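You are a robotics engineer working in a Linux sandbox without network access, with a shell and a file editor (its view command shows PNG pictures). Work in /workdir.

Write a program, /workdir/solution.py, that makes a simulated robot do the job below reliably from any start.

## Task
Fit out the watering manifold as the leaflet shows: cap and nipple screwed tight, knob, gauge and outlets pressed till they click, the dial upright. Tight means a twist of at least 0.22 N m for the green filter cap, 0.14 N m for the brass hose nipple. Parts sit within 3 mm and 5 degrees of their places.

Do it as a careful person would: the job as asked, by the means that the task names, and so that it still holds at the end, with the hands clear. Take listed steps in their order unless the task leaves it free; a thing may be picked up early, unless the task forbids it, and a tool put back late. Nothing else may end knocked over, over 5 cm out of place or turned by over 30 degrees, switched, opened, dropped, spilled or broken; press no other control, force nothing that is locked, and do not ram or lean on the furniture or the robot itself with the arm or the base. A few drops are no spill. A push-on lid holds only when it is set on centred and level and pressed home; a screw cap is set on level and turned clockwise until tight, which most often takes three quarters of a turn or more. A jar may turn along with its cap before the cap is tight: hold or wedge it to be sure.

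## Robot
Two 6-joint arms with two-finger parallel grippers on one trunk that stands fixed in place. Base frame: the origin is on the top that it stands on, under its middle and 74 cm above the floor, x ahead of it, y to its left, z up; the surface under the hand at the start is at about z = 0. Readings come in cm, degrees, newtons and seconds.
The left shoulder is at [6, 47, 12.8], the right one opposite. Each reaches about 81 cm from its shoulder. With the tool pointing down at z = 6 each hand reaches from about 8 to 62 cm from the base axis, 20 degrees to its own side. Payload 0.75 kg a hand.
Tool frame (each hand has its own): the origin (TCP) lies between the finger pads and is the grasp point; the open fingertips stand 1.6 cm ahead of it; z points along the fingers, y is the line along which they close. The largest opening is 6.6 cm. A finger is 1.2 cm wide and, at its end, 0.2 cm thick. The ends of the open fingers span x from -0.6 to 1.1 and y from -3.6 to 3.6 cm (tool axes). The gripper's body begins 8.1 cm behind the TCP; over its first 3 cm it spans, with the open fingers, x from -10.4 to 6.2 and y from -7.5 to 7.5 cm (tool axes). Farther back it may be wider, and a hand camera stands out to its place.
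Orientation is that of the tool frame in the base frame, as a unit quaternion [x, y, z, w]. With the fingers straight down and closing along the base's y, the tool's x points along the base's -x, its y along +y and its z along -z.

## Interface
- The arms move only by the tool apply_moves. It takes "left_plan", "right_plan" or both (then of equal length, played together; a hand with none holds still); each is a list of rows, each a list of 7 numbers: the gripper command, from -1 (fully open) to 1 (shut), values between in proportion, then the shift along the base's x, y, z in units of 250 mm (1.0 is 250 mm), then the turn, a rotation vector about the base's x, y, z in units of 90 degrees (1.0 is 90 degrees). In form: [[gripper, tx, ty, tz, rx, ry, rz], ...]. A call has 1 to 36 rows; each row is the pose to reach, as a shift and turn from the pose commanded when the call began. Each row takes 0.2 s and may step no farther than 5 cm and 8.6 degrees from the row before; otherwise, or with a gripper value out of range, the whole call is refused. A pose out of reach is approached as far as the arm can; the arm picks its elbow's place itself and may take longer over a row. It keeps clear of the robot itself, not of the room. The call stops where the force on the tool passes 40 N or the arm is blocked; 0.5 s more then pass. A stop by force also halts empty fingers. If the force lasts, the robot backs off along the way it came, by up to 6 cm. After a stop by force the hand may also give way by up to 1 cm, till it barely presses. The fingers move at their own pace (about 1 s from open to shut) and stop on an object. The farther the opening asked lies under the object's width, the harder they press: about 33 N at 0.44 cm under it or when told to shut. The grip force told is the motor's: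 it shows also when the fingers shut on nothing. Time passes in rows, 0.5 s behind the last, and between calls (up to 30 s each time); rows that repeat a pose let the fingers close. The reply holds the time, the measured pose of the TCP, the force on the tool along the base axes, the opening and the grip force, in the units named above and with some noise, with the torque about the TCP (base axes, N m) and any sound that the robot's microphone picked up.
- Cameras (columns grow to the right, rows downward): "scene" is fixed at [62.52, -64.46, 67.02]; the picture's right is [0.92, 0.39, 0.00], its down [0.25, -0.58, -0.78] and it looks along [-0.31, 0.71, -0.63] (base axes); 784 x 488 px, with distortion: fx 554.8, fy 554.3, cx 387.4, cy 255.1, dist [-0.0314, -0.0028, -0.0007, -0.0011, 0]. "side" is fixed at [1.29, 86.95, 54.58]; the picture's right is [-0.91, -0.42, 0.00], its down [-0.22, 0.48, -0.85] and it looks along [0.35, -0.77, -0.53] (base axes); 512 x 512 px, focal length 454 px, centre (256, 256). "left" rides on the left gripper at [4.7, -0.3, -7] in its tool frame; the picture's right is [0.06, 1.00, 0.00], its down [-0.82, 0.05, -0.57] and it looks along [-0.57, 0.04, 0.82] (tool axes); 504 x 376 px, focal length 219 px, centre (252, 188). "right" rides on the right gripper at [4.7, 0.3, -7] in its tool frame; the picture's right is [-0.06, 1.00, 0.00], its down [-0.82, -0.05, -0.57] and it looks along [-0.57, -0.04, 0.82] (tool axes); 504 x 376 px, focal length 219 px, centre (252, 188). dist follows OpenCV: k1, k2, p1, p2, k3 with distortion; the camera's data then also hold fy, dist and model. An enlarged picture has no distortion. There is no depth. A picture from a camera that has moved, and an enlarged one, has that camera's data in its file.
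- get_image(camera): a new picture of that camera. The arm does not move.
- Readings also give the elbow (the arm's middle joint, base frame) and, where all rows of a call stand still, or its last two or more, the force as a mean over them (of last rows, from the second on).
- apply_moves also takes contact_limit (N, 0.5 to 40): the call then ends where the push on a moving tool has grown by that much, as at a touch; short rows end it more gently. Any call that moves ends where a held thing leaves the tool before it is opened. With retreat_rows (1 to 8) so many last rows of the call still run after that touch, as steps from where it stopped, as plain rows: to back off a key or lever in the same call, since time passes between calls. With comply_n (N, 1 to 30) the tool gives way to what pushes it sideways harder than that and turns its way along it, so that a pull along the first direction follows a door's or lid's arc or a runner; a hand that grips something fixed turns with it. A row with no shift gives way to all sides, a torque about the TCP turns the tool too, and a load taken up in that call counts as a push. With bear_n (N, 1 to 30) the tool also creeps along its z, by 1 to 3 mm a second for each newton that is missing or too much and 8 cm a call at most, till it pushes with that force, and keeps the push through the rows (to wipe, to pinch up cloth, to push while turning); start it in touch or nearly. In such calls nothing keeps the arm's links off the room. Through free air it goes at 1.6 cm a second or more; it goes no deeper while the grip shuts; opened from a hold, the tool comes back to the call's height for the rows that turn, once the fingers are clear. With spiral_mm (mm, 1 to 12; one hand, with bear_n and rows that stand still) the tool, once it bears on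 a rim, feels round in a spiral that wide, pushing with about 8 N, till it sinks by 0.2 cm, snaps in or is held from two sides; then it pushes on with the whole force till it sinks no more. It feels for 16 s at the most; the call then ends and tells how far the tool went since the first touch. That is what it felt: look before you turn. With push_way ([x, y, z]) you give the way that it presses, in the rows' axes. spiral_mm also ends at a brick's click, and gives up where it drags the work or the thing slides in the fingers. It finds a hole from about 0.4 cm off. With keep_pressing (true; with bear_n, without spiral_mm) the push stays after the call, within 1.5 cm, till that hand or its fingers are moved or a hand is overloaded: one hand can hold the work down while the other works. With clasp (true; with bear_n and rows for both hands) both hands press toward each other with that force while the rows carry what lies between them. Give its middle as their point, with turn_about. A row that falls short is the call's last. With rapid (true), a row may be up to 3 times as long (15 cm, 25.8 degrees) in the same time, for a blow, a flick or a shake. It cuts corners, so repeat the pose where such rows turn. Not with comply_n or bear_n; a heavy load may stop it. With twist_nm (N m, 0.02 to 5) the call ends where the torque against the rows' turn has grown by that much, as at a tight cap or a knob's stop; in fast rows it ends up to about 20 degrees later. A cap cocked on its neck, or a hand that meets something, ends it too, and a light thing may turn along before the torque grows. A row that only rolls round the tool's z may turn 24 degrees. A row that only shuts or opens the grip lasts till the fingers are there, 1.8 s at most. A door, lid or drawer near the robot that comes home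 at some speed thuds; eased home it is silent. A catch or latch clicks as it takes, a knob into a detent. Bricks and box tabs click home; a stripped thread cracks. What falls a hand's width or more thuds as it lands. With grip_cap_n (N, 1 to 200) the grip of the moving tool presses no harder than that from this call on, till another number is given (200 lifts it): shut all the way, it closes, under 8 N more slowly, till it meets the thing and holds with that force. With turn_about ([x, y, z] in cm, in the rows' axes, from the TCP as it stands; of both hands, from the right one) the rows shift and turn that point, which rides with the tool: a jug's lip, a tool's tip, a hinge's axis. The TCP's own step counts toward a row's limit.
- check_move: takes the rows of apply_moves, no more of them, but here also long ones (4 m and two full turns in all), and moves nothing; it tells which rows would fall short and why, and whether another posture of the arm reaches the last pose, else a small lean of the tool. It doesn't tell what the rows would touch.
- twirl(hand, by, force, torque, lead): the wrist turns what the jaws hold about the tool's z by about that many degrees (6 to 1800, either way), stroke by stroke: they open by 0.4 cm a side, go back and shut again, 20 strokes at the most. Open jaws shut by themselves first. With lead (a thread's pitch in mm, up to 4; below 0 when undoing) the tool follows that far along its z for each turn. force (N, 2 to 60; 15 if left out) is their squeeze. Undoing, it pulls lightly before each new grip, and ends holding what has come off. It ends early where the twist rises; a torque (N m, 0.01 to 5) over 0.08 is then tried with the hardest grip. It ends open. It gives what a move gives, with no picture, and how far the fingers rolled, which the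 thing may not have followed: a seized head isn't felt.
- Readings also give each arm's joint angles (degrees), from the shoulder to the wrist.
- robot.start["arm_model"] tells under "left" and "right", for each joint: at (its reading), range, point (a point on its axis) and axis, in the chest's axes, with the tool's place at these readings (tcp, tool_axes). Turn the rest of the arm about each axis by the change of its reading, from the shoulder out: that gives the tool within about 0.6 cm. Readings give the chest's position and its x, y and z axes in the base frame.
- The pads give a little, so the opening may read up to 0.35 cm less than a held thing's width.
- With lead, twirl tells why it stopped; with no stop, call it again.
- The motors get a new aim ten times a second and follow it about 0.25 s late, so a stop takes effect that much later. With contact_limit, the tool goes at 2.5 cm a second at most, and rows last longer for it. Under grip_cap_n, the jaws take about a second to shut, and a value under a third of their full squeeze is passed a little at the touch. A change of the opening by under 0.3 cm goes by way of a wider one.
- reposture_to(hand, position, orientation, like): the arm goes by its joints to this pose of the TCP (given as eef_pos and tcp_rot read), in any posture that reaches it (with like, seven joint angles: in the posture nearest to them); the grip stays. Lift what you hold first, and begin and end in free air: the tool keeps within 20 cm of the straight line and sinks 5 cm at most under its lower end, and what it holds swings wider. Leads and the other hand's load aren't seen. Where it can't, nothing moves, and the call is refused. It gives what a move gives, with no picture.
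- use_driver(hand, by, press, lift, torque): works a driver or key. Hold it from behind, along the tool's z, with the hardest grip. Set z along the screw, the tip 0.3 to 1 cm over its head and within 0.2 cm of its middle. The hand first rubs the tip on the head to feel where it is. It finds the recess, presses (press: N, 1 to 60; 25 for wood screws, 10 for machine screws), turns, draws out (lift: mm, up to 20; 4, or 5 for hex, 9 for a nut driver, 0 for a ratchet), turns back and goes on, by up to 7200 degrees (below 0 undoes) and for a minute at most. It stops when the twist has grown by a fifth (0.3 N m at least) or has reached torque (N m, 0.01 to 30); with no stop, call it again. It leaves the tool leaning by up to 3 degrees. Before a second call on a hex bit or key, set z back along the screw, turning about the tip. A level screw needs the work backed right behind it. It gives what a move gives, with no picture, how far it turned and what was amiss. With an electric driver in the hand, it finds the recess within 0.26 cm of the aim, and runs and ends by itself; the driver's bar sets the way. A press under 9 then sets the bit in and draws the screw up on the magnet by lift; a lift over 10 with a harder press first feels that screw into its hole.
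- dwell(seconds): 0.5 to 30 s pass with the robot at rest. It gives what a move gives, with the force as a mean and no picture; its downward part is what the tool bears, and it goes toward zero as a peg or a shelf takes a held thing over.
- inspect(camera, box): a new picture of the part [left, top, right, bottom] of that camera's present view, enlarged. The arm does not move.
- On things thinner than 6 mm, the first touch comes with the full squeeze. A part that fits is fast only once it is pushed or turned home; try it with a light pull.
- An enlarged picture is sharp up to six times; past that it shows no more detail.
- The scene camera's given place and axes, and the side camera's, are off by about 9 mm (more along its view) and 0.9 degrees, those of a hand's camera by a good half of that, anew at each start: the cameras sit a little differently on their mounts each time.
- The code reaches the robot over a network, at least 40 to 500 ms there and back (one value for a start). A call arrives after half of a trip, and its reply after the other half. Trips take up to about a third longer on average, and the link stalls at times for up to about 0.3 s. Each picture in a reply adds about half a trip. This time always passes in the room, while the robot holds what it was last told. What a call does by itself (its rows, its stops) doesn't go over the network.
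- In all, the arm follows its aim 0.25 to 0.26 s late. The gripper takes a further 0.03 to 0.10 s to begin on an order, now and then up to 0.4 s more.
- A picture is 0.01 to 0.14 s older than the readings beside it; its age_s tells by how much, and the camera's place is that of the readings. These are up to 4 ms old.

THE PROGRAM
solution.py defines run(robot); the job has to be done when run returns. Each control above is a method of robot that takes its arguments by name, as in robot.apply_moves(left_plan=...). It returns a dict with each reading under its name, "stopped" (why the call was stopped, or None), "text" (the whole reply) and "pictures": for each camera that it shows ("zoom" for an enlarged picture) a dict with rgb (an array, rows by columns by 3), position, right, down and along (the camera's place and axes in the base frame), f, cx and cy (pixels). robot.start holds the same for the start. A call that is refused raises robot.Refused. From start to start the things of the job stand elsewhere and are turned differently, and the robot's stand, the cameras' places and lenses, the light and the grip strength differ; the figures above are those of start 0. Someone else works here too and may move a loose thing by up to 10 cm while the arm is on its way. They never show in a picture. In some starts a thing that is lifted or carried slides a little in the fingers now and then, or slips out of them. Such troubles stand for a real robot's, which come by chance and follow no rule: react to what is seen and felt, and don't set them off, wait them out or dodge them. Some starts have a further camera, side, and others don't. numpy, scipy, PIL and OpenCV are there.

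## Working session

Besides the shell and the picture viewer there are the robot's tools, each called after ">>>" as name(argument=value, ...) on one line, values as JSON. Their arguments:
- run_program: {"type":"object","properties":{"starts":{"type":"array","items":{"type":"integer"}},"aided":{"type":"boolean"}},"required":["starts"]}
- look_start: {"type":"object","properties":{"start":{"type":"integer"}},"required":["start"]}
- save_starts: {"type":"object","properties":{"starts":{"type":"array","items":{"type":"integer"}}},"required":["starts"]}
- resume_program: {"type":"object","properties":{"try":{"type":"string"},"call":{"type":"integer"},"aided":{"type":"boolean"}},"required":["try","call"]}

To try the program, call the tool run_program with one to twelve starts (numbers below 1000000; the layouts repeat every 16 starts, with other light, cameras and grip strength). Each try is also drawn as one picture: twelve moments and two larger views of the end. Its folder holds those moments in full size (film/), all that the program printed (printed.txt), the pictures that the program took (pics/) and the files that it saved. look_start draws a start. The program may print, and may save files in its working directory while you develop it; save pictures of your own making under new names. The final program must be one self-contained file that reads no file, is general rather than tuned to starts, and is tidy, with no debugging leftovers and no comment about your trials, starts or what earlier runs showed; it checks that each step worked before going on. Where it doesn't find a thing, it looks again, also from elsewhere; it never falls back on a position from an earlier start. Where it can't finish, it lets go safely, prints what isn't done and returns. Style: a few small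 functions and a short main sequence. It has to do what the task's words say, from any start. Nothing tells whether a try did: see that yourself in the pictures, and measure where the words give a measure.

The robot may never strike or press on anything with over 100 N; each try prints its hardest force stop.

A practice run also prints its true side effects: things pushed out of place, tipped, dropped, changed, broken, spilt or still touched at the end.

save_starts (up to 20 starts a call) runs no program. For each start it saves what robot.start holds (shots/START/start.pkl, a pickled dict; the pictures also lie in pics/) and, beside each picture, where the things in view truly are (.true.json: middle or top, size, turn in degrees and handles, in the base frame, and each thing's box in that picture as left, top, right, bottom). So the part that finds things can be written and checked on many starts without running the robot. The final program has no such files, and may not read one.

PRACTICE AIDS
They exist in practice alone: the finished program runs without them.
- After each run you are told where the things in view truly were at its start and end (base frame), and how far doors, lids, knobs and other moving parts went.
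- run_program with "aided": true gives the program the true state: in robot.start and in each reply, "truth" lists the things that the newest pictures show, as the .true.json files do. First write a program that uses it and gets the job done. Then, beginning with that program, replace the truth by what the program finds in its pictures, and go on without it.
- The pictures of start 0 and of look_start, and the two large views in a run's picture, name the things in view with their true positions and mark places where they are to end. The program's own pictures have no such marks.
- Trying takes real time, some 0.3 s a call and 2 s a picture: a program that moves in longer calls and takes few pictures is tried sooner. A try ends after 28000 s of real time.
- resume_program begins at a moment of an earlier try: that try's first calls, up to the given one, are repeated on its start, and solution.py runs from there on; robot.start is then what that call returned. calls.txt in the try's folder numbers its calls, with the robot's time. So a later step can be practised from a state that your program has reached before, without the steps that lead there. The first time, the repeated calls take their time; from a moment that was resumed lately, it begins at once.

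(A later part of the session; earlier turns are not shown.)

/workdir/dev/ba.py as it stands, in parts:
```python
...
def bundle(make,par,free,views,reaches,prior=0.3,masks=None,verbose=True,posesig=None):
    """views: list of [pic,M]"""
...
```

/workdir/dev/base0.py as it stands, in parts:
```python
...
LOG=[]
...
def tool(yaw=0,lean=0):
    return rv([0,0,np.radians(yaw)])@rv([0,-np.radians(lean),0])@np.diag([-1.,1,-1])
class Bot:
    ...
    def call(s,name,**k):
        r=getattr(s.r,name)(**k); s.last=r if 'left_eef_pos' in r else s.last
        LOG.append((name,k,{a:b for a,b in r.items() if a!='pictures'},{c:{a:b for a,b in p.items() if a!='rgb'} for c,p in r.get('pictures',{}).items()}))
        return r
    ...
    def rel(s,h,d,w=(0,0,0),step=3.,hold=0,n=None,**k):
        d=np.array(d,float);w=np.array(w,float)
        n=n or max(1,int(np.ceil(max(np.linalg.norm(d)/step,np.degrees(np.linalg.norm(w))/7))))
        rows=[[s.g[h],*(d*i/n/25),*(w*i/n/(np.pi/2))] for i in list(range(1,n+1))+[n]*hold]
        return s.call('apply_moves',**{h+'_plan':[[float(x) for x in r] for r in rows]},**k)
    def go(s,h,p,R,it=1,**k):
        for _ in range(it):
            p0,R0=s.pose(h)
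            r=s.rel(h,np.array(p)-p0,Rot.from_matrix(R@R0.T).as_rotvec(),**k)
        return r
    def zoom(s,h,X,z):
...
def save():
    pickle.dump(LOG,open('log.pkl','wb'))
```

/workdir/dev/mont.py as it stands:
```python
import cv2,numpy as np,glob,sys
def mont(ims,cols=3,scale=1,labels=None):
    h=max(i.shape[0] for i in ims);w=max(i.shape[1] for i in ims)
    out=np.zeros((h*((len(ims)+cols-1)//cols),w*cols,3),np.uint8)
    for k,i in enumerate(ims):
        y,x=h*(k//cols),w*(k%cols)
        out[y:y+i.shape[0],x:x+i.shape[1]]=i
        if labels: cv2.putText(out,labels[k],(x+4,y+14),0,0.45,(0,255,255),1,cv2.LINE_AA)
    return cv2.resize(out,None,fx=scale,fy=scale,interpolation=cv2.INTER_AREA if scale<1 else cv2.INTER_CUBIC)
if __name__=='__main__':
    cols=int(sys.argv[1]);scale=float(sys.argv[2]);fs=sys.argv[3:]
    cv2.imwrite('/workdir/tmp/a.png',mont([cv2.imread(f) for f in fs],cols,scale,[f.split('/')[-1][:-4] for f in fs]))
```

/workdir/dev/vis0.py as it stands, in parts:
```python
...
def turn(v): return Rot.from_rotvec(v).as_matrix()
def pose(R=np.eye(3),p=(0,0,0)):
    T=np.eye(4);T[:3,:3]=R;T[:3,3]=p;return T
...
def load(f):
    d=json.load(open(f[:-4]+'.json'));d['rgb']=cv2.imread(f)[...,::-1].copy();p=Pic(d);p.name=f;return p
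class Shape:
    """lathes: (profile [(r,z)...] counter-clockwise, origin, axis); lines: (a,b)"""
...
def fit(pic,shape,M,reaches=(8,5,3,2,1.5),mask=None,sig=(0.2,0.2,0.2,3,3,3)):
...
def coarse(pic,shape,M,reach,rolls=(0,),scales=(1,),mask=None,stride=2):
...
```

View /workdir/tmp/a.png

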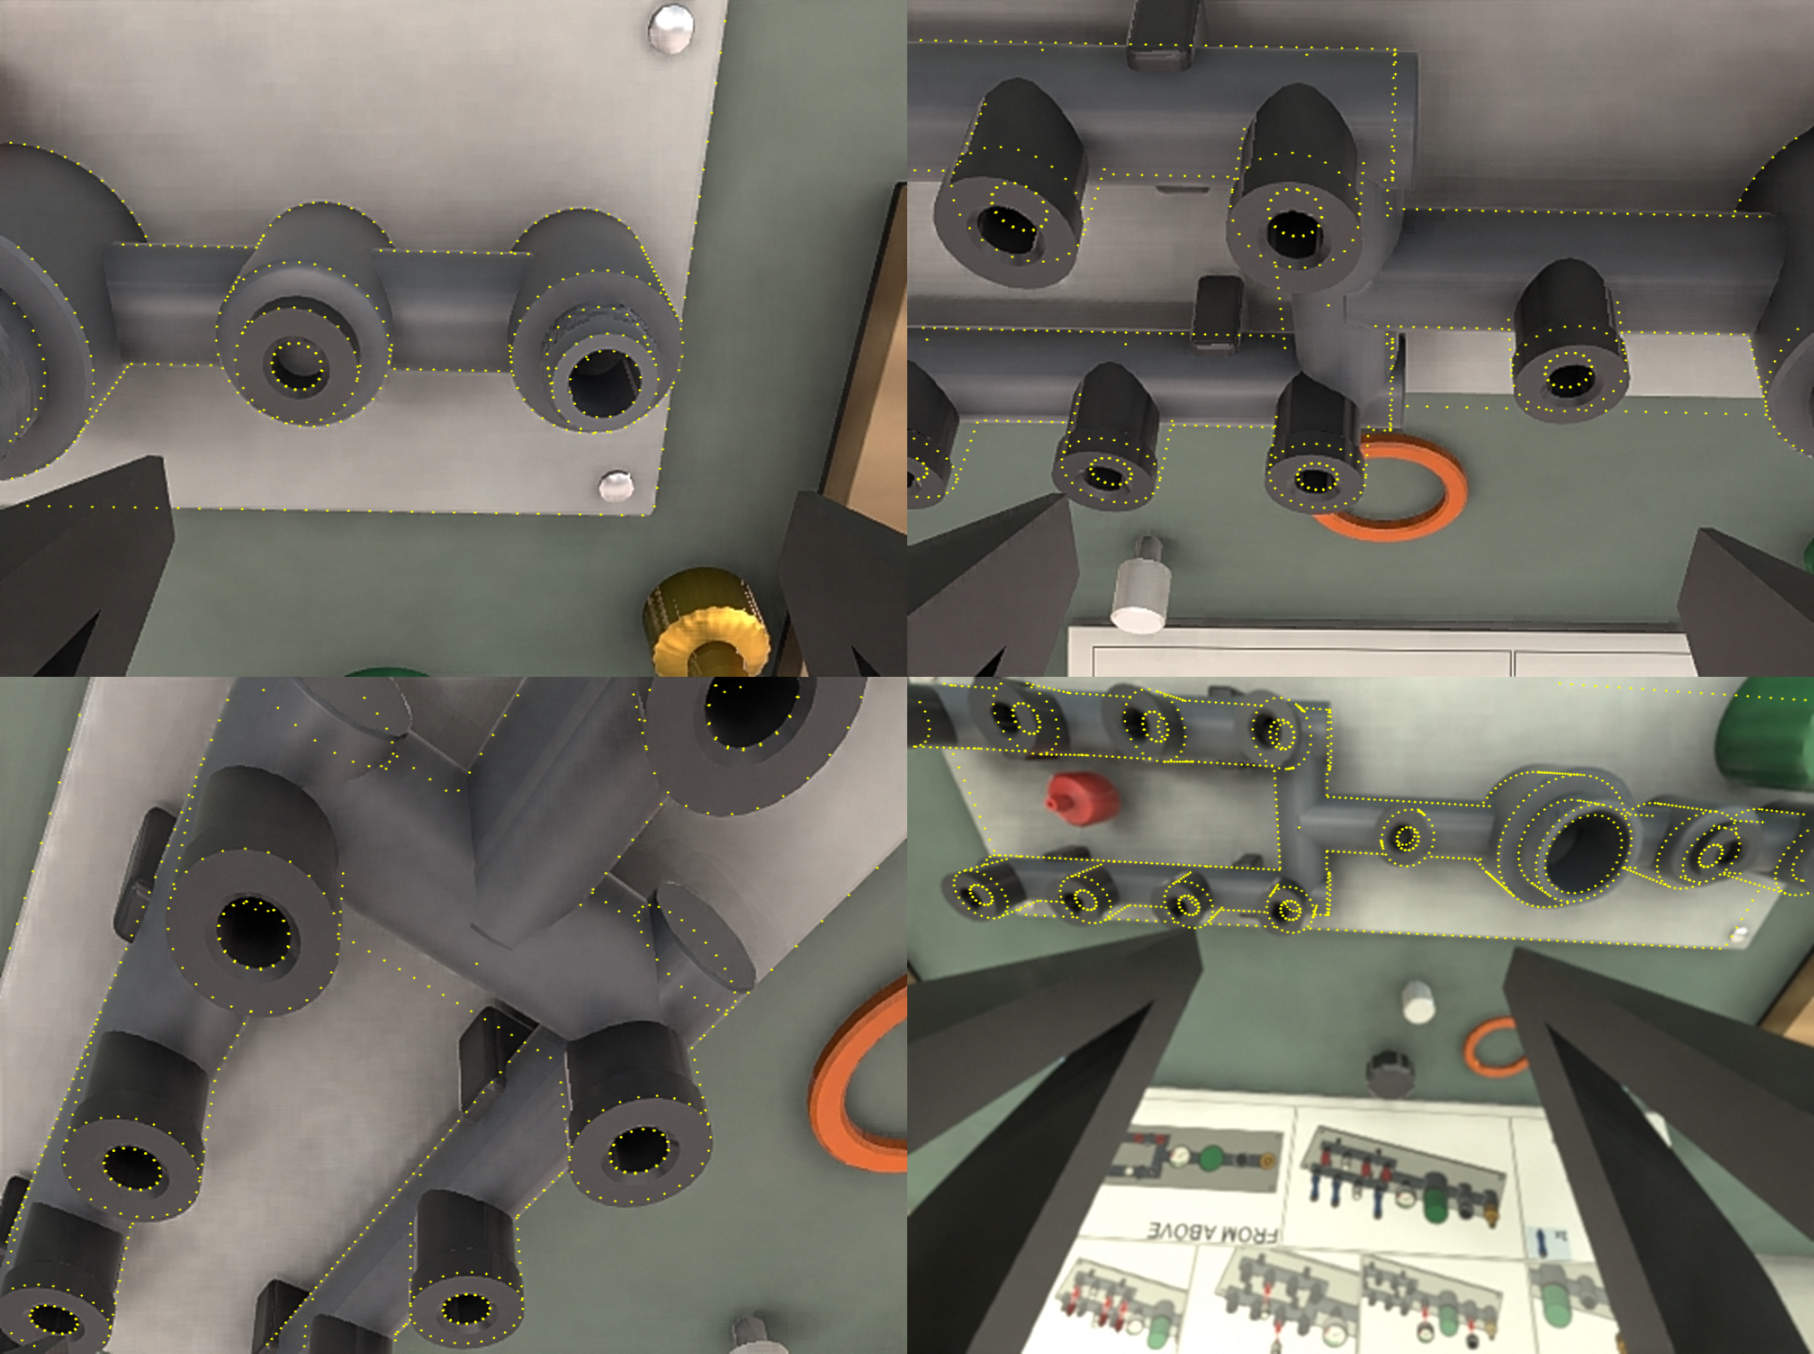

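```bash
cd /workdir/dev; export OMP_NUM_THREADS=1 OPENBLAS_NUM_THREADS=1; cat > man.py <<'EOF'
from vis0 import *
PAR={'px': 5.587, 'py0': -19.598, 'py1': 20.171, 'yn': 17.855, 'yk': 12.736, 'yf': 6.8, 'yg': 0.656, 'yo': -4.048, 'pitch': 4.3, 'row': 3.073, 'zp': 2.697, 'rp': 1.086, 'rp2': 0.992, 'rs': 0.997, 'zs': 5.436, 'rh': 0.41, 'rc': 0.57, 'dc':0.15,'rr':0.92,'zr':4.8, 'rf': 2.444, 'zf': 5.211, 'rfn': 1.637, 'zfn': 7.09, 'rfb': 1.316, 'rk': 1.496, 'zk': 4.678, 'zks': 5.496, 'rn': 1.499, 'zn': 4.74, 'rnn': 0.873, 'znn': 5.985, 'rnb': 0.589, 'ye0': -18.108, 'ye1': -2.3, 'yc': -3.4,'rp3':1.0}
def manifold(q,counts=None,step=0.25):
    g=type('g',(),q);Z=(0,0,1);L=[]
    def mouth(z): return [(g.rs,z),(g.rc,z),(g.rh,z-g.dc),(g.rh,z-1.2)]
    sock=[(g.rr,g.zp),(g.rs,g.zr)]+mouth(g.zs)
    for x in (-g.row,g.row):
        for k in range(4): L.append((sock,(x,g.yo-k*g.pitch,0),Z))
        L.append(([(0,g.ye0),(g.rp2,g.ye0),(g.rp2,g.ye1),(0,g.ye1)],(x,0,g.zp),(0,1,0)))
    L.append((sock,(0,g.yg,0),Z))
    L.append(([(g.rk,0.8),(g.rk,g.zk),(g.rs,g.zk)]+mouth(g.zks),(0,g.yk,0),Z))
    L.append(([(g.rf,0.8),(g.rf,g.zf),(g.rfn,g.zf),(g.rfn,g.zfn),(g.rfb,g.zfn),(g.rfb,4),(0,4)],(0,g.yf,0),Z))
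    L.append(([(g.rn,0.8),(g.rn,g.zn),(g.rnn,g.zn),(g.rnn,g.znn),(g.rnb,g.znn),(g.rnb,4),(0,4)],(0,g.yn,0),Z))
    L.append(([(g.rp,g.yc),(g.rp,g.yn)],(0,0,g.zp),(0,1,0)))
    L.append(([(g.rp3,-g.row),(g.rp3,g.row)],(0,g.yc,g.zp),(1,0,0)))
    c=[(-g.px,g.py0,.8),(g.px,g.py0,.8),(g.px,g.py1,.8),(-g.px,g.py1,.8)]
    return Shape(L,[(c[i],c[(i+1)%4]) for i in range(4)],step,counts)
EOF
cat > t1.py <<'EOF'
from man import *
from ba import *
S=manifold(PAR);views=[]
_,vs=pickle.load(open('../tmp/ba1.pkl','rb'))
rng=np.random.default_rng(0)
for f,M0 in vs:
    p=load(f)
    if 'left' in f:
        best=(None,0)
        for k in range(6):
            c=p.T[:3,3];M1=M0 if k==0 else M0@pose(turn(rng.normal(0,.03,3)),rng.normal(0,.1,3))
            if k: M1=coarse(p,S,M1,20,rolls=(-1.5,0,1.5),scales=(.97,1,1.03))
            r=fit(p,S,M1,(10,10,8,6,4,3,2,1.5))
            if r[1]>best[1]: best=r
            if best[1]>0.58: break
        M,q=best
        print(f[-22:],round(q,2),k,(p.T@M)[:3,3].round(2),np.degrees(Rot.from_matrix((p.T@M)[:3,:3]).as_rotvec()).round(1))
    if q>0.42: views.append([p,M.copy()])
free=[k for k in PAR if k not in('pitch','yf','zr')]
par,tot=bundle(manifold,PAR,free,views,[4,4,3,3,3,2,2,2,1.5,1.5,1.2,1.2,1.2])
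print({k:round(float(v),3) for k,v in par.items()},tot.round(2))
pickle.dump((par,[(v[0].name,v[1]) for v in views]),open('../tmp/ba2.pkl','wb'))
EOF
time python3 t1.py
```

```text
art0/pics/000_left.png 0.69 0 [38.02  8.25 -1.07] [-1.   0.8  1.9]
art0/pics/003_left.png 0.67 0 [38.03  8.26 -0.78] [-1.1  0.8  1.9]
art0/pics/007_left.png 0.72 0 [38.21  8.07 -0.69] [-1.   0.5  1.9]
art0/pics/010_left.png 0.7 0 [37.76  8.25 -0.86] [-1.   0.5  1.9]
art0/pics/013_left.png 0.69 0 [37.44  8.56 -0.97] [-1.   0.7  1.9]
art0/pics/017_left.png 0.69 0 [36.51  7.23 -0.9 ] [-0.5  0.3  1.9]
art0/pics/020_left.png 0.71 0 [36.87  6.95 -0.82] [-0.6  0.3  1.9]
art0/pics/023_left.png 0.53 5 [37.34  7.53 -0.88] [-0.9  0.7  1.9]
art0/pics/027_left.png 0.73 0 [37.64  9.12 -0.8 ] [-1.   0.2  1.8]
art0/pics/030_left.png 0.66 0 [38.08  8.07 -0.06] [-1.9  0.7  1.6]
art0/pics/033_left.png 0.62 0 [37.71  8.39 -0.37] [-1.8  0.8  1.6]
art0/pics/037_left.png 0.61 0 [36.85  7.35 -0.21] [-0.7  1.3  1.7]
art1/pics/000_left.png 0.47 5 [37.13  3.86  0.17] [ 1.2 -1.7  1. ]
art1/pics/003_left.png 0.45 5 [36.45  3.59  0.38] [ 1.1 -1.1  0.3]
art1/pics/007_left.png 0.54 5 [36.38  3.47  0.16] [ 1.4 -1.2  0.2]
art1/pics/010_left.png 0.58 1 [36.31  3.67  0.36] [ 1.2 -1.3  0.8]
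art1/pics/013_left.png 0.59 0 [36.18  3.68  0.42] [ 1.1 -1.3  1.1]
art1/pics/017_left.png 0.55 5 [36.73  4.13  0.41] [ 0.6 -2.4  0.7]
art1/pics/021_left.png 0.58 5 [36.91  4.08  0.27] [ 0.6 -2.2  0.4]
art1/pics/024_left.png 0.5 5 [36.44  4.01  0.45] [ 1.  -1.9  0.7]
art1/pics/028_left.png 0.64 0 [36.59  3.2   0.32] [ 0.9 -0.9  0.4]
art1/pics/031_left.png 0.55 5 [36.02  3.21  0.42] [ 0.4 -1.3  0.1]
art1/pics/035_left.png 0.53 5 [35.94  3.48  0.56] [ 0.4 -1.5  0.6]
art1/pics/038_left.png 0.56 5 [36.03  4.41  0.4 ] [ 0.9 -1.5  0.5]
art2/pics/000_left.png 0.68 0 [37.21  8.73 -0.8 ] [ 0.8 -2.7 -3.7]
art2/pics/003_left.png 0.61 0 [36.59  8.42 -0.25] [ 0.6 -2.7 -4.8]
art2/pics/007_left.png 0.72 0 [35.97  8.78 -0.71] [ 1.3 -2.5 -4.8]
art2/pics/010_left.png 0.66 0 [37.05  8.91 -0.48] [ 0.6 -2.8 -4.5]
art2/pics/014_left.png 0.61 0 [37.71  8.7  -0.33] [ 0.3 -3.  -4.2]
art2/pics/017_left.png 0.61 0 [37.14  8.38 -0.46] [ 0.5 -2.3 -4.5]
art2/pics/021_left.png 0.64 0 [36.32  8.48 -0.6 ] [ 1.1 -2.2 -4.8]
art2/pics/024_left.png 0.46 5 [37.24  8.53 -0.36] [ 0.5 -2.5 -4.6]
art2/pics/028_left.png 0.77 0 [36.4   8.85 -0.49] [ 0.9 -3.  -4.8]
art2/pics/031_left.png 0.59 0 [36.09  8.29 -0.08] [ 1.4 -2.6 -5.5]
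art2/pics/035_left.png 0.55 5 [37.15  8.17  0.31] [ 1.1 -2.7 -5.2]
art2/pics/038_left.png 0.52 5 [37.57  8.65 -0.07] [ 1.  -3.5 -4.8]
4 0.409 0.07
4 0.509 0.058
3 0.536 0.022
3 0.546 0.014
3 0.55 0.009
2 0.559 0.008
2 0.572 0.006
2 0.577 0.005
1.5 0.583 0.008
1.5 0.587 0.007
1.2 0.589 0.007
1.2 0.59 0.005
1.2 0.59 0.004
{'px': 5.57, 'py0': -19.566, 'py1': 20.14, 'yn': 17.844, 'yk': 12.731, 'yf': 6.8, 'yg': 0.654, 'yo': -4.056, 'pitch': 4.3, 'row': 3.073, 'zp': 2.629, 'rp': 1.084, 'rp2': 0.988, 'rs': 1.013, 'zs': 5.446, 'rh': 0.415, 'rc': 0.551, 'dc': 0.113, 'rr': 0.715, 'zr': 4.8, 'rf': 2.445, 'zf': 5.152, 'rfn': 1.636, 'zfn': 7.03, 'rfb': 1.314, 'rk': 1.495, 'zk': 4.618, 'zks': 5.49, 'rn': 1.496, 'zn': 4.695, 'rnn': 0.872, 'znn': 5.924, 'rnb': 0.589, 'ye0': -18.13, 'ye1': -2.21, 'yc': -3.448, 'rp3': 1.032} [0.68 0.64 0.58 0.7  0.62 0.68 0.67 0.69 0.64 0.68 0.73 0.69 0.62 0.51
 0.64 0.72 0.64 0.64 0.52 0.57 0.69 0.6  0.56 0.39 0.37 0.5  0.52 0.55
 0.54 0.67 0.54 0.6  0.5  0.6  0.51 0.6  0.45 0.62 0.59 0.61 0.47 0.48
 0.42 0.58 0.51 0.59 0.65 0.58 0.51 0.64 0.59 0.65 0.66 0.59 0.68 0.56
 0.7  0.58 0.64 0.44 0.63 0.73 0.72 0.54 0.56 0.47 0.61 0.49 0.54]
real	2m3.902s
user	1m46.560s
sys	0m14.042s
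```

```bash
cd /workdir; cat > dev/e2.py <<'EOF'
def find(b,key,near):
    return min([t for t in b.truth if key in t['name']],key=lambda t:np.linalg.norm(np.array(t['centre'][:2])-near))
def run(robot):
    b=Bot(robot); b.truth=robot.start['truth']
    LOG.append(('start',{},{a:v for a,v in robot.start.items() if a!='pictures'},{}))
    st={30.78:0,33.64:2,32.85:13,34.71:10}[robot.start['left_eef_pos'][0]]
    b.go('right',[28,-25,24],tool(0,0))
    def look(h,key,near,yaws,extra=()):
        t=find(b,key,near);c=np.array(t['centre']);top=t['foot_top_z'][1]
        for yaw,lean,back in yaws:
            R=tool(yaw,lean);cam=R@unit([-0.45,0,0.9])
            p=c-cam*back-R@[4.7,0,-7]
            p0,_=b.pose(h)
            b.go(h,[p[0],p[1],max(p[2]+5,14)],R); b.go(h,p,R)
            r=b.call('get_image',camera=h)
            pic=r['pictures'][h]
            b.zoom(h,c,2.5)
            print(key,yaw,lean,len(LOG))
        b.rel(h,[0,0,8])
    if st==0:
        for h,p in (('left',[20,22,14]),('right',[17,-22,14])):
            b.go(h,p,tool(0,0))
            for g in (-1,-0.5,0,0.4,0.7,1):
                b.g[h]=g;b.rel(h,[0,0,0],hold=4);b.call('get_image',camera=h);b.call('inspect',camera=h,box=[152,120,352,270])
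            b.g[h]=-1
        V=[(0,0,14),(-60,35,13)]
        look('left','gauge',[22,40],[(0,0,13),(-20,0,12)]);look('left','knob',[25,47],[(0,0,13),(30,35,13)])
        look('left','screen',[55,42],[(0,0,15),(20,35,16)])
        look('left','nipple',[45,30],[(0,0,14),(-30,35,14)])
        look('left','cap',[49,22],[(-60,0,15),(-60,30,15)])
        look('left','ring',[46,6],[(-60,10,14),(-70,35,15)])
        b.go('left',[30,30,24],tool(0,0))
        look('right','plug',[24,7],[(60,0,12),(80,35,12)])
        look('right','dripper',[17,-6],[(60,0,13),(80,35,12)])
        look('right','mister',[37,-25],[(0,0,17),(0,35,16)])
    if st==2:
        look('left','nipple',[41,30],[(0,0,14),(-60,0,14),(60,0,14)])
        look('left','knob',[59,44],[(0,20,13),(0,45,13)])
        look('left','gauge',[45,14],[(-60,0,14),(-70,25,17)])
        look('left','cap',[21,18],[(-60,0,14),(-70,40,15)])
        look('left','ring',[31,54],[(0,0,12),(20,40,14)])
        look('right','dripper',[24,-13],[(60,0,12),(60,45,12)])
        look('right','plug',[24,-7],[(60,0,12),(60,45,12)])
    if st==13:
        look('left','cap',[46,14],[(0,0,16),(-60,0,16),(-100,0,16),(-30,20,18)])
        look('left','gauge',[19,38],[(0,0,14),(-90,0,14)])
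        look('left','screen',[22,16],[(-60,0,16),(-70,40,16)])
    if st==10:
        b.truth+= [dict(name='nipple',centre=[59,31,1.5],foot_top_z=[0,3])]
        look('left','nipple',[59,31],[(0,15,14),(-40,15,14),(30,20,14)])
        look('left','knob',[16,15],[(-70,0,13),(-70,45,13)])
    save()
def unit(v): return np.array(v)/np.linalg.norm(v)
EOF
cat dev/base0.py dev/e2.py > solution.py
```

```text
(no output)
```

>>> run_program(starts=[0,2,13,10], aided=true)

```text
start 0: the program ran to its end; ended at 117 s after 121 calls; force stops 0; side effects: none; picture: runs/006_start0/film.png
truly, at the start (base frame, cm): yellow filter screen middle [55.2, 41.6, 2.9], turned 117.0 degrees; orange seal ring middle [46.7, 6.3, 0.3], turned -47.0 degrees; green filter cap middle [49.6, 22.1, 2.0], turned -143.0 degrees; brass hose nipple middle [45.3, 30.2, 2.1], turned -180.0 degrees; black tap knob middle [25.1, 47.2, 1.7], turned -12.0 degrees; pressure gauge middle [22.3, 39.6, 2.0], turned 48.0 degrees; white blanking plug middle [24.5, 6.8, 1.5], turned 36.0 degrees; white blanking plug middle [49.8, -1.1, 1.5], turned -78.0 degrees; red dripper middle [33.2, 15.0, 2.9], turned -123.0 degrees; red dripper middle [29.1, -34.9, 2.1], turned -47.0 degrees; red dripper middle [17.1, -5.9, 2.1], turned -129.0 degrees; blue mister middle [37.2, -25.4, 4.2], turned -92.0 degrees; blue mister middle [42.6, -20.0, 4.2], turned -92.0 degrees; blue mister middle [42.4, -25.6, 4.2], turned -92.0 degrees; outlet block middle [34.7, -22.5, 0.9], turned -92.0 degrees; fitting block middle [41.5, 39.5, 0.9], turned -90.0 degrees
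truly, at the end (base frame, cm): yellow filter screen middle [55.2, 41.6, 2.9], turned 117.0 degrees; orange seal ring middle [46.7, 6.3, 0.3], turned -47.0 degrees; green filter cap middle [49.6, 22.1, 2.0], turned -143.0 degrees; brass hose nipple middle [45.3, 30.2, 2.1], turned -180.0 degrees; black tap knob middle [25.1, 47.2, 1.7], turned -12.0 degrees; pressure gauge middle [22.3, 39.6, 2.0], turned 48.0 degrees; white blanking plug middle [18.7, 9.9, 0.8], turned 62.0 degrees; white blanking plug middle [49.8, -1.1, 1.5], turned -78.0 degrees; red dripper middle [33.2, 15.0, 2.9], turned -123.0 degrees; red dripper middle [29.1, -34.9, 2.1], turned -47.0 degrees; red dripper middle [17.1, -5.9, 2.1], turned -129.0 degrees; blue mister middle [37.2, -25.4, 4.2], turned -92.0 degrees; blue mister middle [42.6, -20.0, 4.2], turned -92.0 degrees; blue mister middle [42.4, -25.6, 4.2], turned -92.0 degrees; outlet block middle [34.7, -22.5, 0.9], turned -92.0 degrees; eye nut middle [26.5, -41.5, 1.8], turned 0.0 degrees
gauge 0 0 44
gauge -20 0 48
knob 0 0 53
knob 30 35 57
screen 0 0 62
screen 20 35 66
nipple 0 0 71
nipple -30 35 75
cap -60 0 80
cap -60 30 84
ring -60 10 89
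ring -70 35 93
plug 60 0 99
plug 80 35 103
dripper 60 0 108
dripper 80 35 112
mister 0 0 117
mister 0 35 121

start 2: the program ran to its end; ended at 86 s after 68 calls; force stops 0; side effects: none; picture: runs/006_start2/film.png
truly, at the start (base frame, cm): yellow filter screen middle [46.7, 23.5, 2.9], turned -52.0 degrees; orange seal ring middle [31.3, 54.3, 0.3], turned 131.0 degrees; green filter cap middle [21.2, 18.5, 2.0], turned 9.0 degrees; brass hose nipple middle [40.8, 30.4, 2.3], turned -29.0 degrees; black tap knob middle [58.8, 43.9, 1.7], turned -81.0 degrees; pressure gauge middle [44.9, 13.7, 2.0], turned 19.0 degrees; white blanking plug middle [24.6, -7.2, 1.5], turned 123.0 degrees; white blanking plug middle [22.4, -1.2, 1.5], turned -33.0 degrees; red dripper middle [47.5, -1.2, 2.1], turned 32.0 degrees; red dripper middle [14.2, -5.2, 2.1], turned 145.0 degrees; red dripper middle [24.0, -13.0, 2.1], turned -163.0 degrees; blue mister middle [41.0, -25.8, 4.2], turned -88.0 degrees; blue mister middle [46.0, -20.1, 4.2], turned -88.0 degrees; blue mister middle [46.2, -25.7, 4.2], turned -88.0 degrees; outlet block middle [38.3, -23.1, 0.9], turned -88.0 degrees; fitting block middle [39.2, 38.0, 0.9], turned -89.0 degrees
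truly, at the end (base frame, cm): yellow filter screen middle [46.7, 23.5, 2.9], turned -52.0 degrees; orange seal ring middle [23.3, 57.3, 0.3], turned 127.0 degrees; green filter cap middle [21.2, 18.5, 2.0], turned 9.0 degrees; brass hose nipple middle [40.8, 30.4, 2.3], turned -29.0 degrees; black tap knob middle [58.8, 43.9, 1.7], turned -81.0 degrees; pressure gauge middle [44.9, 13.7, 2.0], turned 19.0 degrees; white blanking plug middle [24.6, -7.2, 1.5], turned 123.0 degrees; white blanking plug middle [22.4, -1.2, 1.5], turned -33.0 degrees; red dripper middle [47.5, -1.2, 2.1], turned 32.0 degrees; red dripper middle [14.2, -5.2, 2.1], turned 145.0 degrees; red dripper middle [24.0, -13.0, 2.1], turned -163.0 degrees; blue mister middle [41.0, -25.8, 4.2], turned -88.0 degrees; blue mister middle [46.0, -20.1, 4.2], turned -88.0 degrees; blue mister middle [46.2, -25.7, 4.2], turned -88.0 degrees; fitting block middle [39.2, 38.0, 0.9], turned -89.0 degrees; outlet block middle [38.3, -23.1, 0.9], turned -88.0 degrees
nipple 0 0 6
nipple -60 0 10
nipple 60 0 14
knob 0 20 19
knob 0 45 23
gauge -60 0 28
gauge -70 25 32
cap -60 0 37
cap -70 40 41
ring 0 0 46
ring 20 40 50
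dripper 60 0 55
dripper 60 45 59
plug 60 0 64
plug 60 45 68

start 13: the program ran to its end; ended at 34 s after 36 calls; force stops 0; side effects: none; picture: runs/006_start13/film.png
truly, at the start (base frame, cm): yellow filter screen middle [22.3, 16.0, 2.9], turned 13.0 degrees; orange seal ring middle [22.1, 0.4, 0.3], turned 35.0 degrees; green filter cap middle [45.8, 14.1, 2.4], turned -99.0 degrees; brass hose nipple middle [28.6, 12.2, 2.1], turned -86.0 degrees; black tap knob middle [46.5, 26.0, 1.7], turned -17.0 degrees; pressure gauge middle [18.8, 37.7, 2.0], turned 19.0 degrees; white blanking plug middle [48.0, -31.5, 1.5], turned 40.0 degrees; white blanking plug middle [34.6, -36.0, 1.5], turned -157.0 degrees; red dripper middle [31.5, -2.0, 2.9], turned 156.0 degrees; red dripper middle [16.9, 7.1, 2.1], turned -132.0 degrees; red dripper middle [22.5, -9.3, 2.1], turned -4.0 degrees; blue mister middle [42.4, -22.6, 4.2], turned -86.0 degrees; blue mister middle [47.2, -16.7, 4.2], turned -86.0 degrees; blue mister middle [47.6, -22.3, 4.2], turned -86.0 degrees; outlet block middle [39.6, -20.0, 0.9], turned -86.0 degrees; manifold leaflet middle [62.5, 10.1, 13.3], turned -92.0 degrees
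truly, at the end (base frame, cm): yellow filter screen middle [22.3, 16.0, 2.9], turned 13.0 degrees; orange seal ring middle [22.1, 0.4, 0.3], turned 35.0 degrees; green filter cap middle [45.8, 14.1, 2.4], turned -99.0 degrees; brass hose nipple middle [28.6, 12.2, 2.1], turned -86.0 degrees; black tap knob middle [46.5, 26.0, 1.7], turned -17.0 degrees; pressure gauge middle [18.8, 37.7, 2.0], turned 19.0 degrees; white blanking plug middle [48.0, -31.5, 1.5], turned 40.0 degrees; white blanking plug middle [34.6, -36.0, 1.5], turned -157.0 degrees; red dripper middle [31.5, -2.0, 2.9], turned 156.0 degrees; red dripper middle [16.9, 7.1, 2.1], turned -132.0 degrees; red dripper middle [22.5, -9.3, 2.1], turned -4.0 degrees; blue mister middle [42.4, -22.6, 4.2], turned -86.0 degrees; blue mister middle [47.2, -16.7, 4.2], turned -86.0 degrees; blue mister middle [47.6, -22.3, 4.2], turned -86.0 degrees; outlet block middle [39.6, -20.0, 0.9], turned -86.0 degrees; eye nut middle [26.5, -41.5, 1.8], turned 0.0 degrees
cap 0 0 6
cap -60 0 10
cap -100 0 14
cap -30 20 18
gauge 0 0 23
gauge -90 0 27
screen -60 0 32
screen -70 40 36

start 10: the program ran to its end; ended at 25 s after 23 calls; force stops 0; side effects: none; picture: runs/006_start10/film.png
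truly, at the start (base frame, cm): yellow filter screen middle [7.4, 34.3, 2.9], turned 67.0 degrees; orange seal ring middle [30.6, 25.8, 0.3], turned -29.0 degrees; green filter cap middle [21.4, 4.5, 2.0], turned -167.0 degrees; brass hose nipple middle [58.9, 31.2, 1.3], turned 16.0 degrees; black tap knob middle [16.3, 15.1, 1.7], turned -164.0 degrees; pressure gauge middle [34.9, 12.2, 2.8], turned -116.0 degrees; white blanking plug middle [20.3, -19.0, 1.5], turned -121.0 degrees; white blanking plug middle [10.9, -29.4, 1.5], turned -27.0 degrees; red dripper middle [31.1, -18.1, 2.9], turned 30.0 degrees; red dripper middle [51.9, -34.6, 2.1], turned 172.0 degrees; red dripper middle [32.0, -49.8, 2.1], turned 153.0 degrees; blue mister middle [36.9, -35.9, 4.2], turned -83.0 degrees; blue mister middle [41.4, -29.7, 4.2], turned -83.0 degrees; blue mister middle [42.0, -35.3, 4.2], turned -83.0 degrees; outlet block middle [34.0, -33.4, 0.9], turned -83.0 degrees; manifold leaflet middle [58.1, -5.0, 13.3], turned -91.0 degrees
truly, at the end (base frame, cm): yellow filter screen middle [7.4, 34.3, 2.9], turned 67.0 degrees; orange seal ring middle [30.6, 25.8, 0.3], turned -29.0 degrees; green filter cap middle [21.4, 4.5, 2.0], turned -167.0 degrees; brass hose nipple middle [58.9, 31.2, 1.3], turned 16.0 degrees; black tap knob middle [16.3, 15.1, 1.7], turned -164.0 degrees; pressure gauge middle [34.9, 12.2, 2.8], turned -116.0 degrees; white blanking plug middle [20.3, -19.0, 1.5], turned -121.0 degrees; white blanking plug middle [10.9, -29.4, 1.5], turned -27.0 degrees; red dripper middle [31.1, -18.1, 2.9], turned 30.0 degrees; red dripper middle [51.9, -34.6, 2.1], turned 172.0 degrees; red dripper middle [32.0, -49.8, 2.1], turned 153.0 degrees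; blue mister middle [36.9, -35.9, 4.2], turned -83.0 degrees; blue mister middle [41.4, -29.7, 4.2], turned -83.0 degrees; blue mister middle [42.0, -35.3, 4.2], turned -83.0 degrees; outlet block middle [34.0, -33.4, 0.9], turned -83.0 degrees; fitting block middle [46.9, 25.9, 0.9], turned -80.0 degrees
nipple 0 15 6
nipple -40 15 10
nipple 30 20 14
knob -70 0 19
knob -70 45 23
```

```bash
cd /workdir; python3 dev/mont.py 5 0.8 $(ls runs/006_start0/pics/*zoom.png | tail -18) $(ls runs/006_start13/pics/*zoom.png | head -4) $(ls runs/006_start10/pics/*zoom.png | head -3); cp tmp/a.png tmp/b.png;  python3 dev/mont.py 5 0.8 $(ls runs/006_start2/pics/*zoom.png) $(ls runs/006_start13/pics/*zoom.png | tail -3) $(ls runs/006_start10/pics/*zoom.png | tail -2)
```

```text
(no output)
```

View /workdir/tmp/b.png

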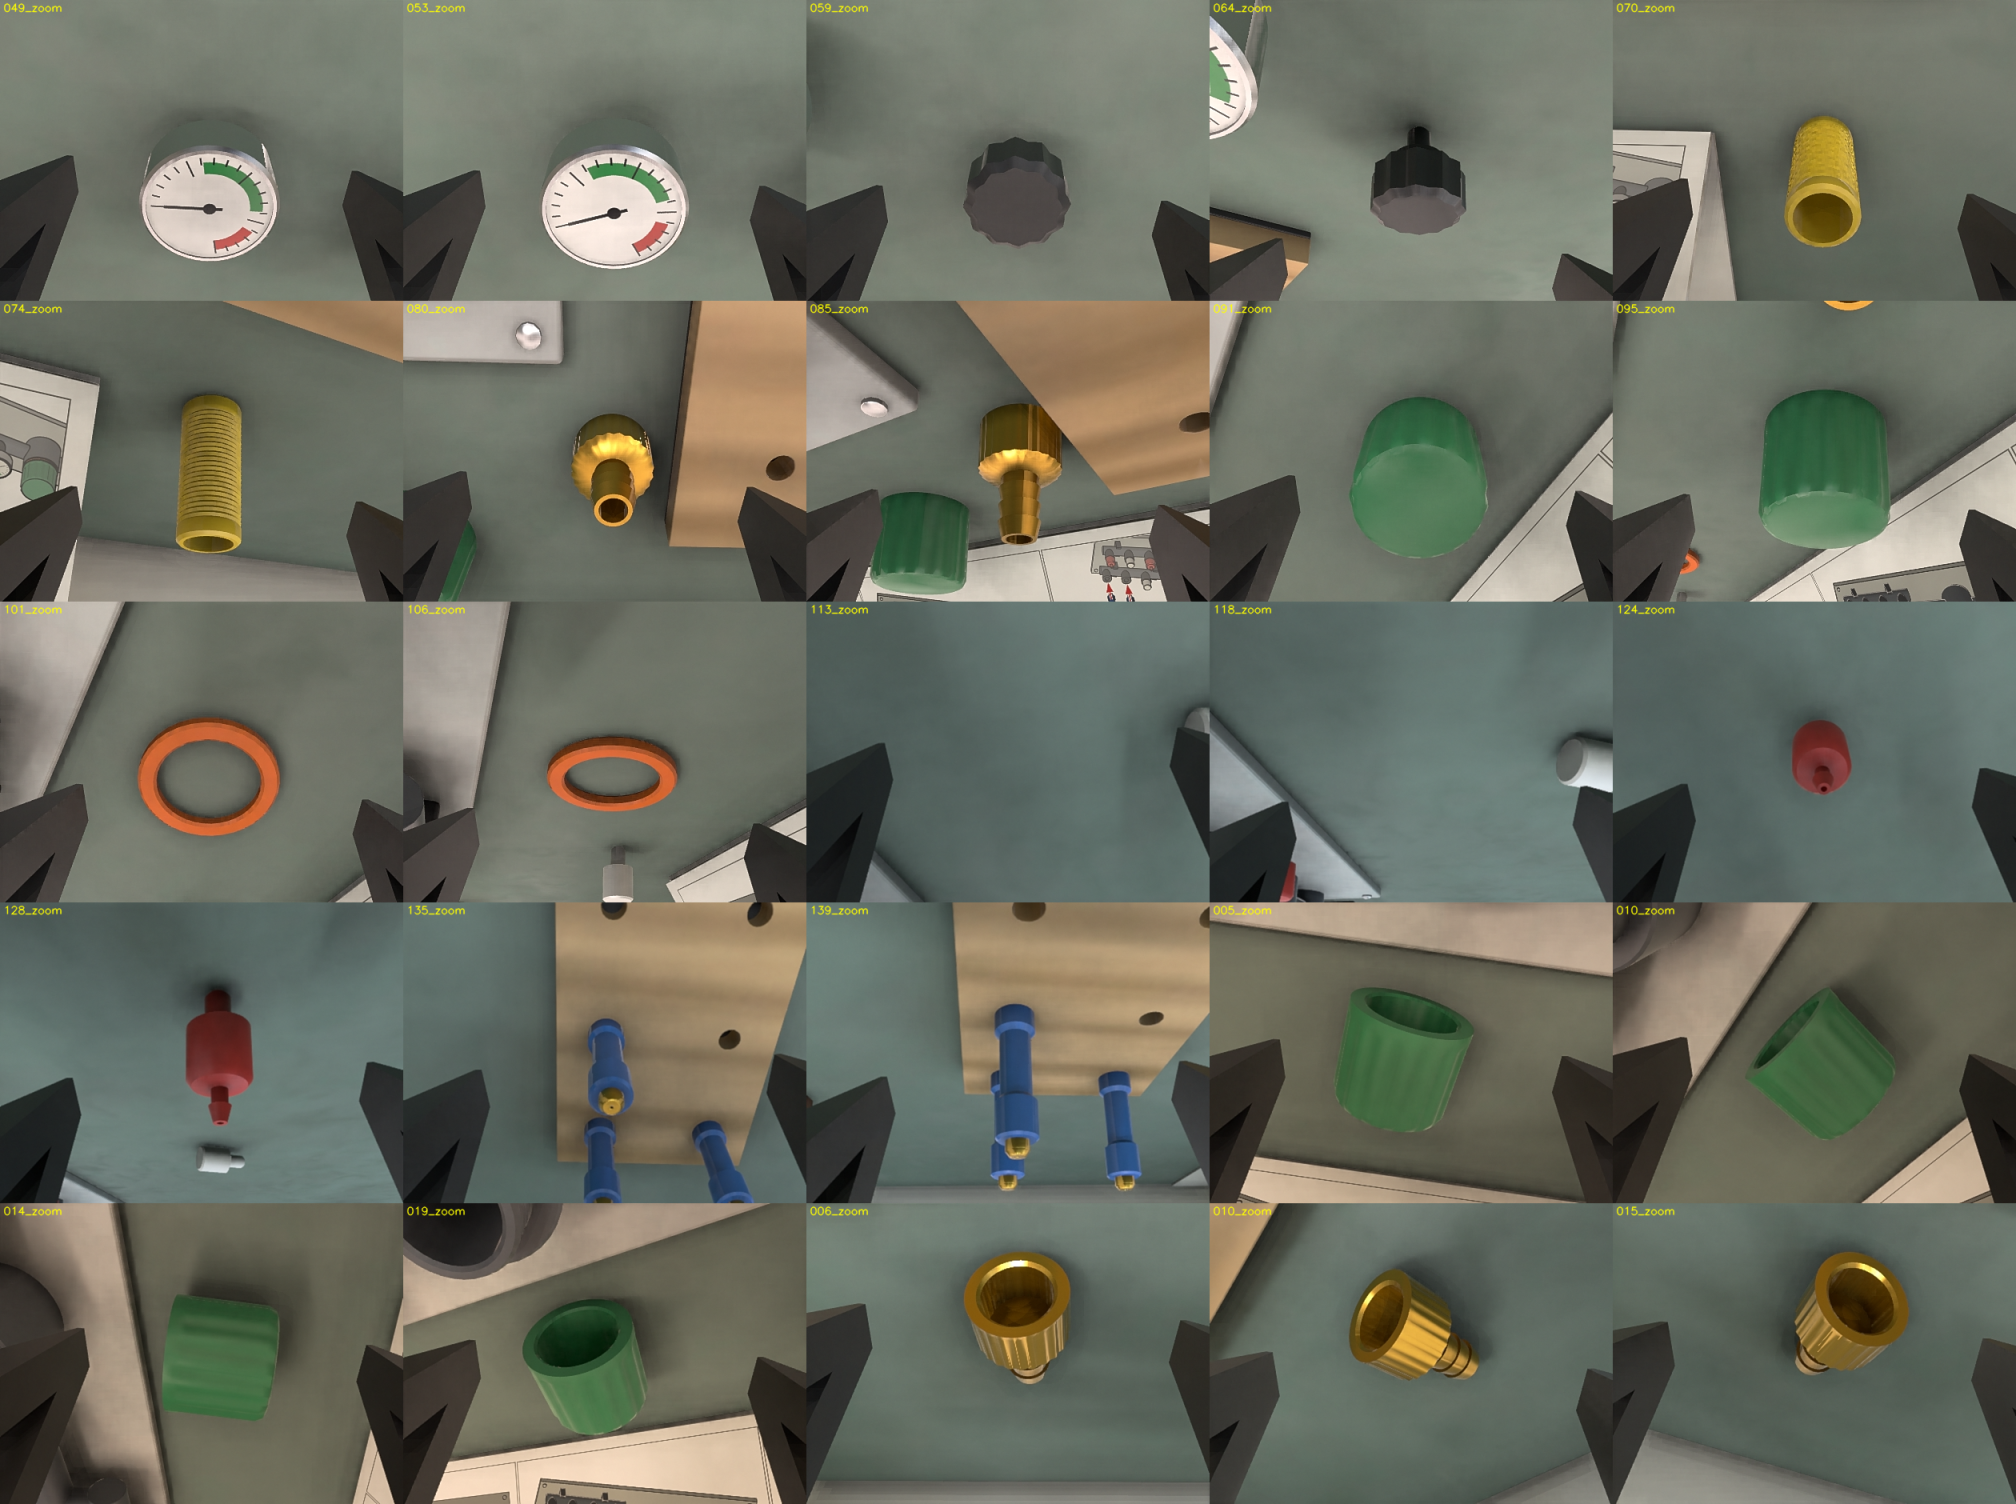

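View /workdir/tmp/a.png

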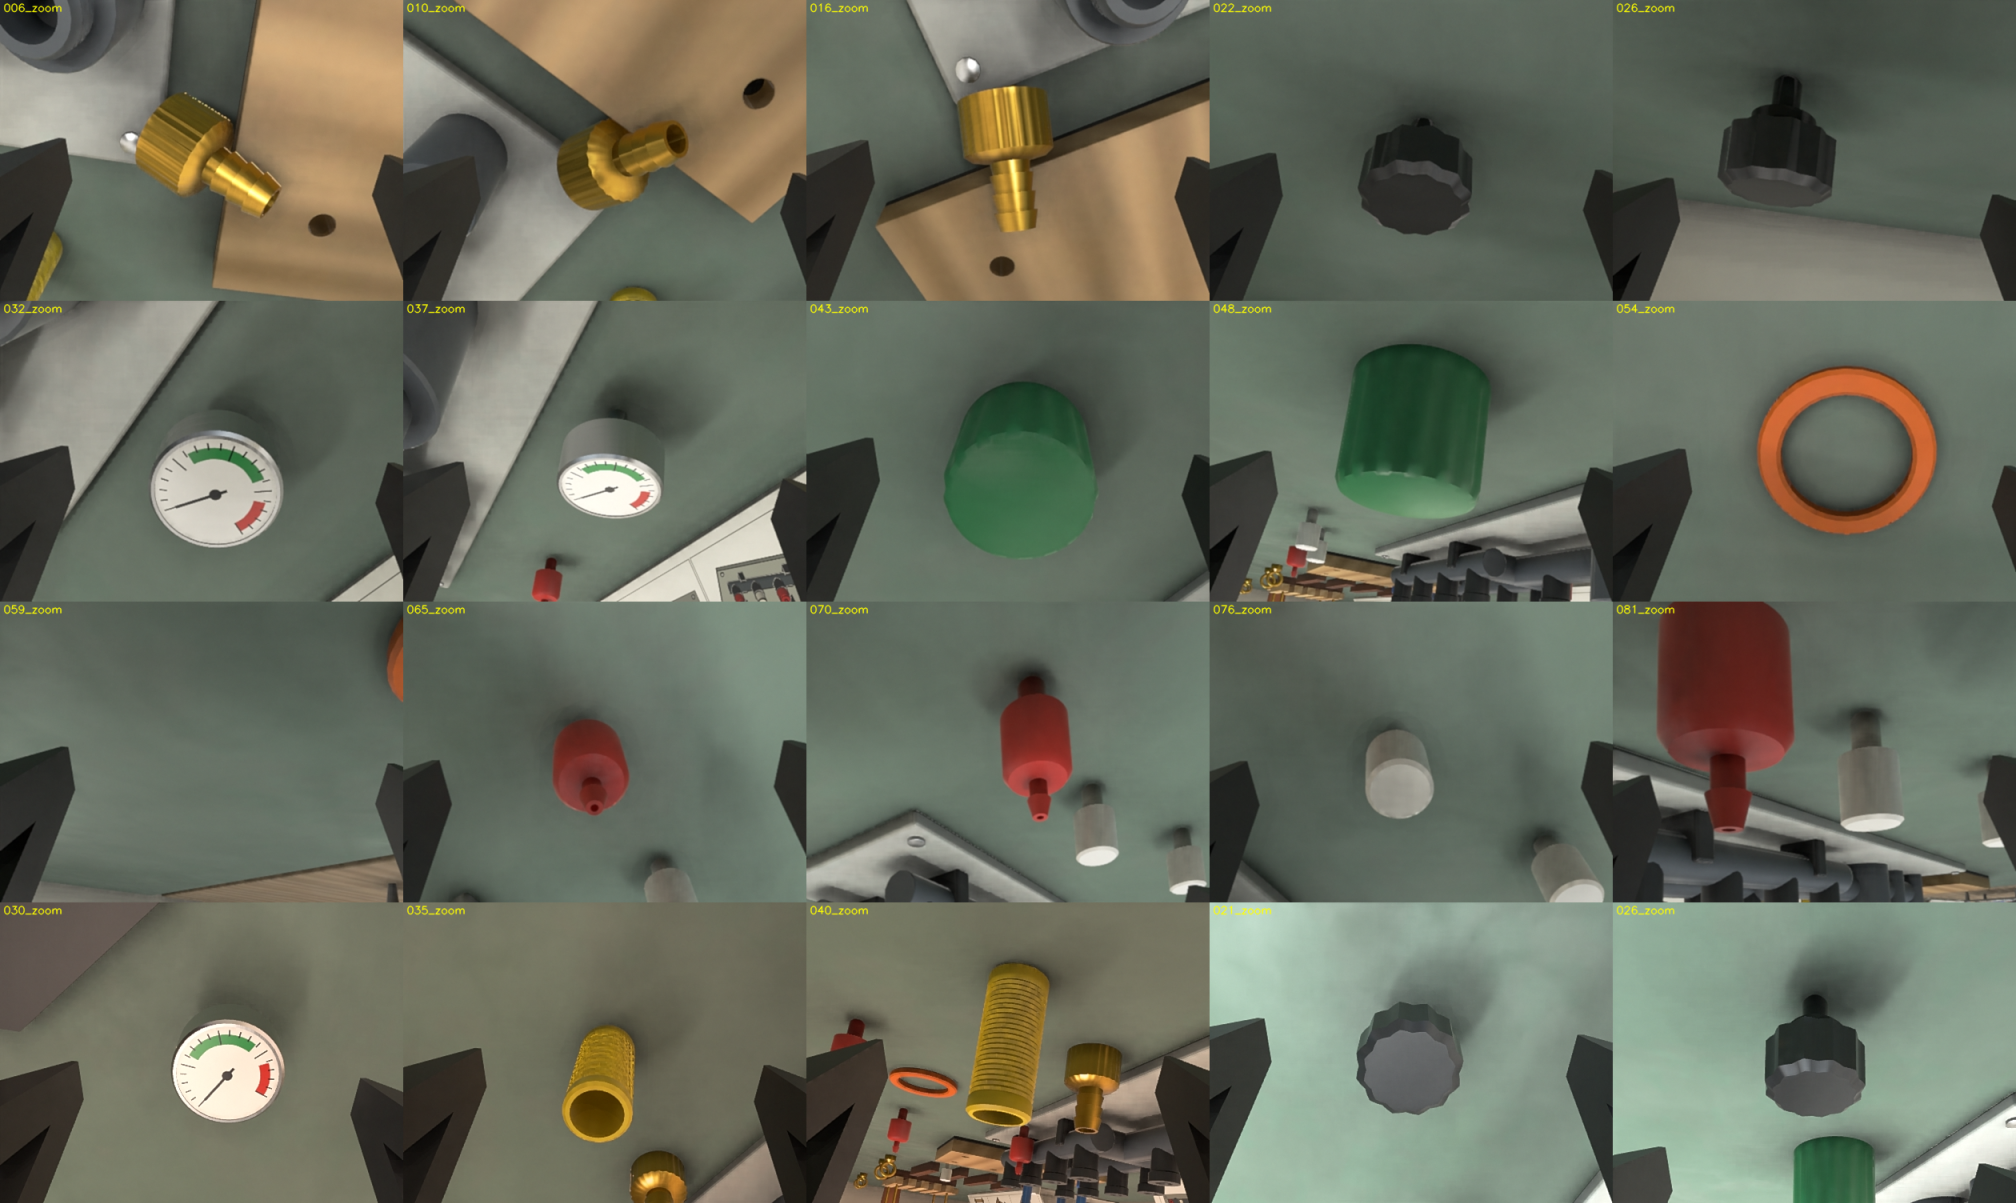

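```bash
cd /workdir; ls runs/006_start0/pics/*.png | head -30 | tr '\n' ' '; python3 dev/mont.py 4 1 $(ls runs/006_start0/pics/*left.png | head -7 | tail -6) $(ls runs/006_start0/pics/*zoom.png | head -6); python3 -c "
import pickle
L=pickle.load(open('runs/006_start0/log.pkl','rb'))
print([(l[2]['left_width'],l[2]['right_width'],l[2]['left_finger_force']) for l in L[:42] if l[0]=='apply_moves'])"
```

```text
runs/006_start0/pics/000_left.png runs/006_start0/pics/000_right.png runs/006_start0/pics/000_scene.png runs/006_start0/pics/000_side.png runs/006_start0/pics/005_left.png runs/006_start0/pics/006_zoom.png runs/006_start0/pics/008_left.png runs/006_start0/pics/009_zoom.png runs/006_start0/pics/011_left.png runs/006_start0/pics/012_zoom.png runs/006_start0/pics/015_left.png runs/006_start0/pics/016_zoom.png runs/006_start0/pics/018_left.png runs/006_start0/pics/019_zoom.png runs/006_start0/pics/022_left.png runs/006_start0/pics/023_zoom.png runs/006_start0/pics/026_right.png runs/006_start0/pics/027_zoom.png runs/006_start0/pics/030_right.png runs/006_start0/pics/031_zoom.png runs/006_start0/pics/033_right.png runs/006_start0/pics/034_zoom.png runs/006_start0/pics/036_right.png runs/006_start0/pics/037_zoom.png runs/006_start0/pics/040_right.png runs/006_start0/pics/041_zoom.png runs/006_start0/pics/043_right.png runs/006_start0/pics/044_zoom.png runs/006_start0/pics/048_left.png runs/006_start0/pics/049_zoom.png [(6.6, 6.63, 0.1), (6.6, 6.63, 0.0), (6.6, 6.63, 0.1), (4.99, 6.63, 0.0), (3.28, 6.63, 0.0), (1.99, 6.63, 0.0), (0.99, 6.63, 0.0), (0.0, 6.63, 26.0), (0.0, 6.63, 26.0), (0.0, 6.63, 26.3), (0.0, 4.98, 26.2), (0.0, 3.29, 26.0), (0.0, 1.99, 25.6), (0.0, 0.99, 25.8), (0.0, 0.01, 25.5), (6.55, 0.01, 0.0), (6.55, 0.01, 0.1)]
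```

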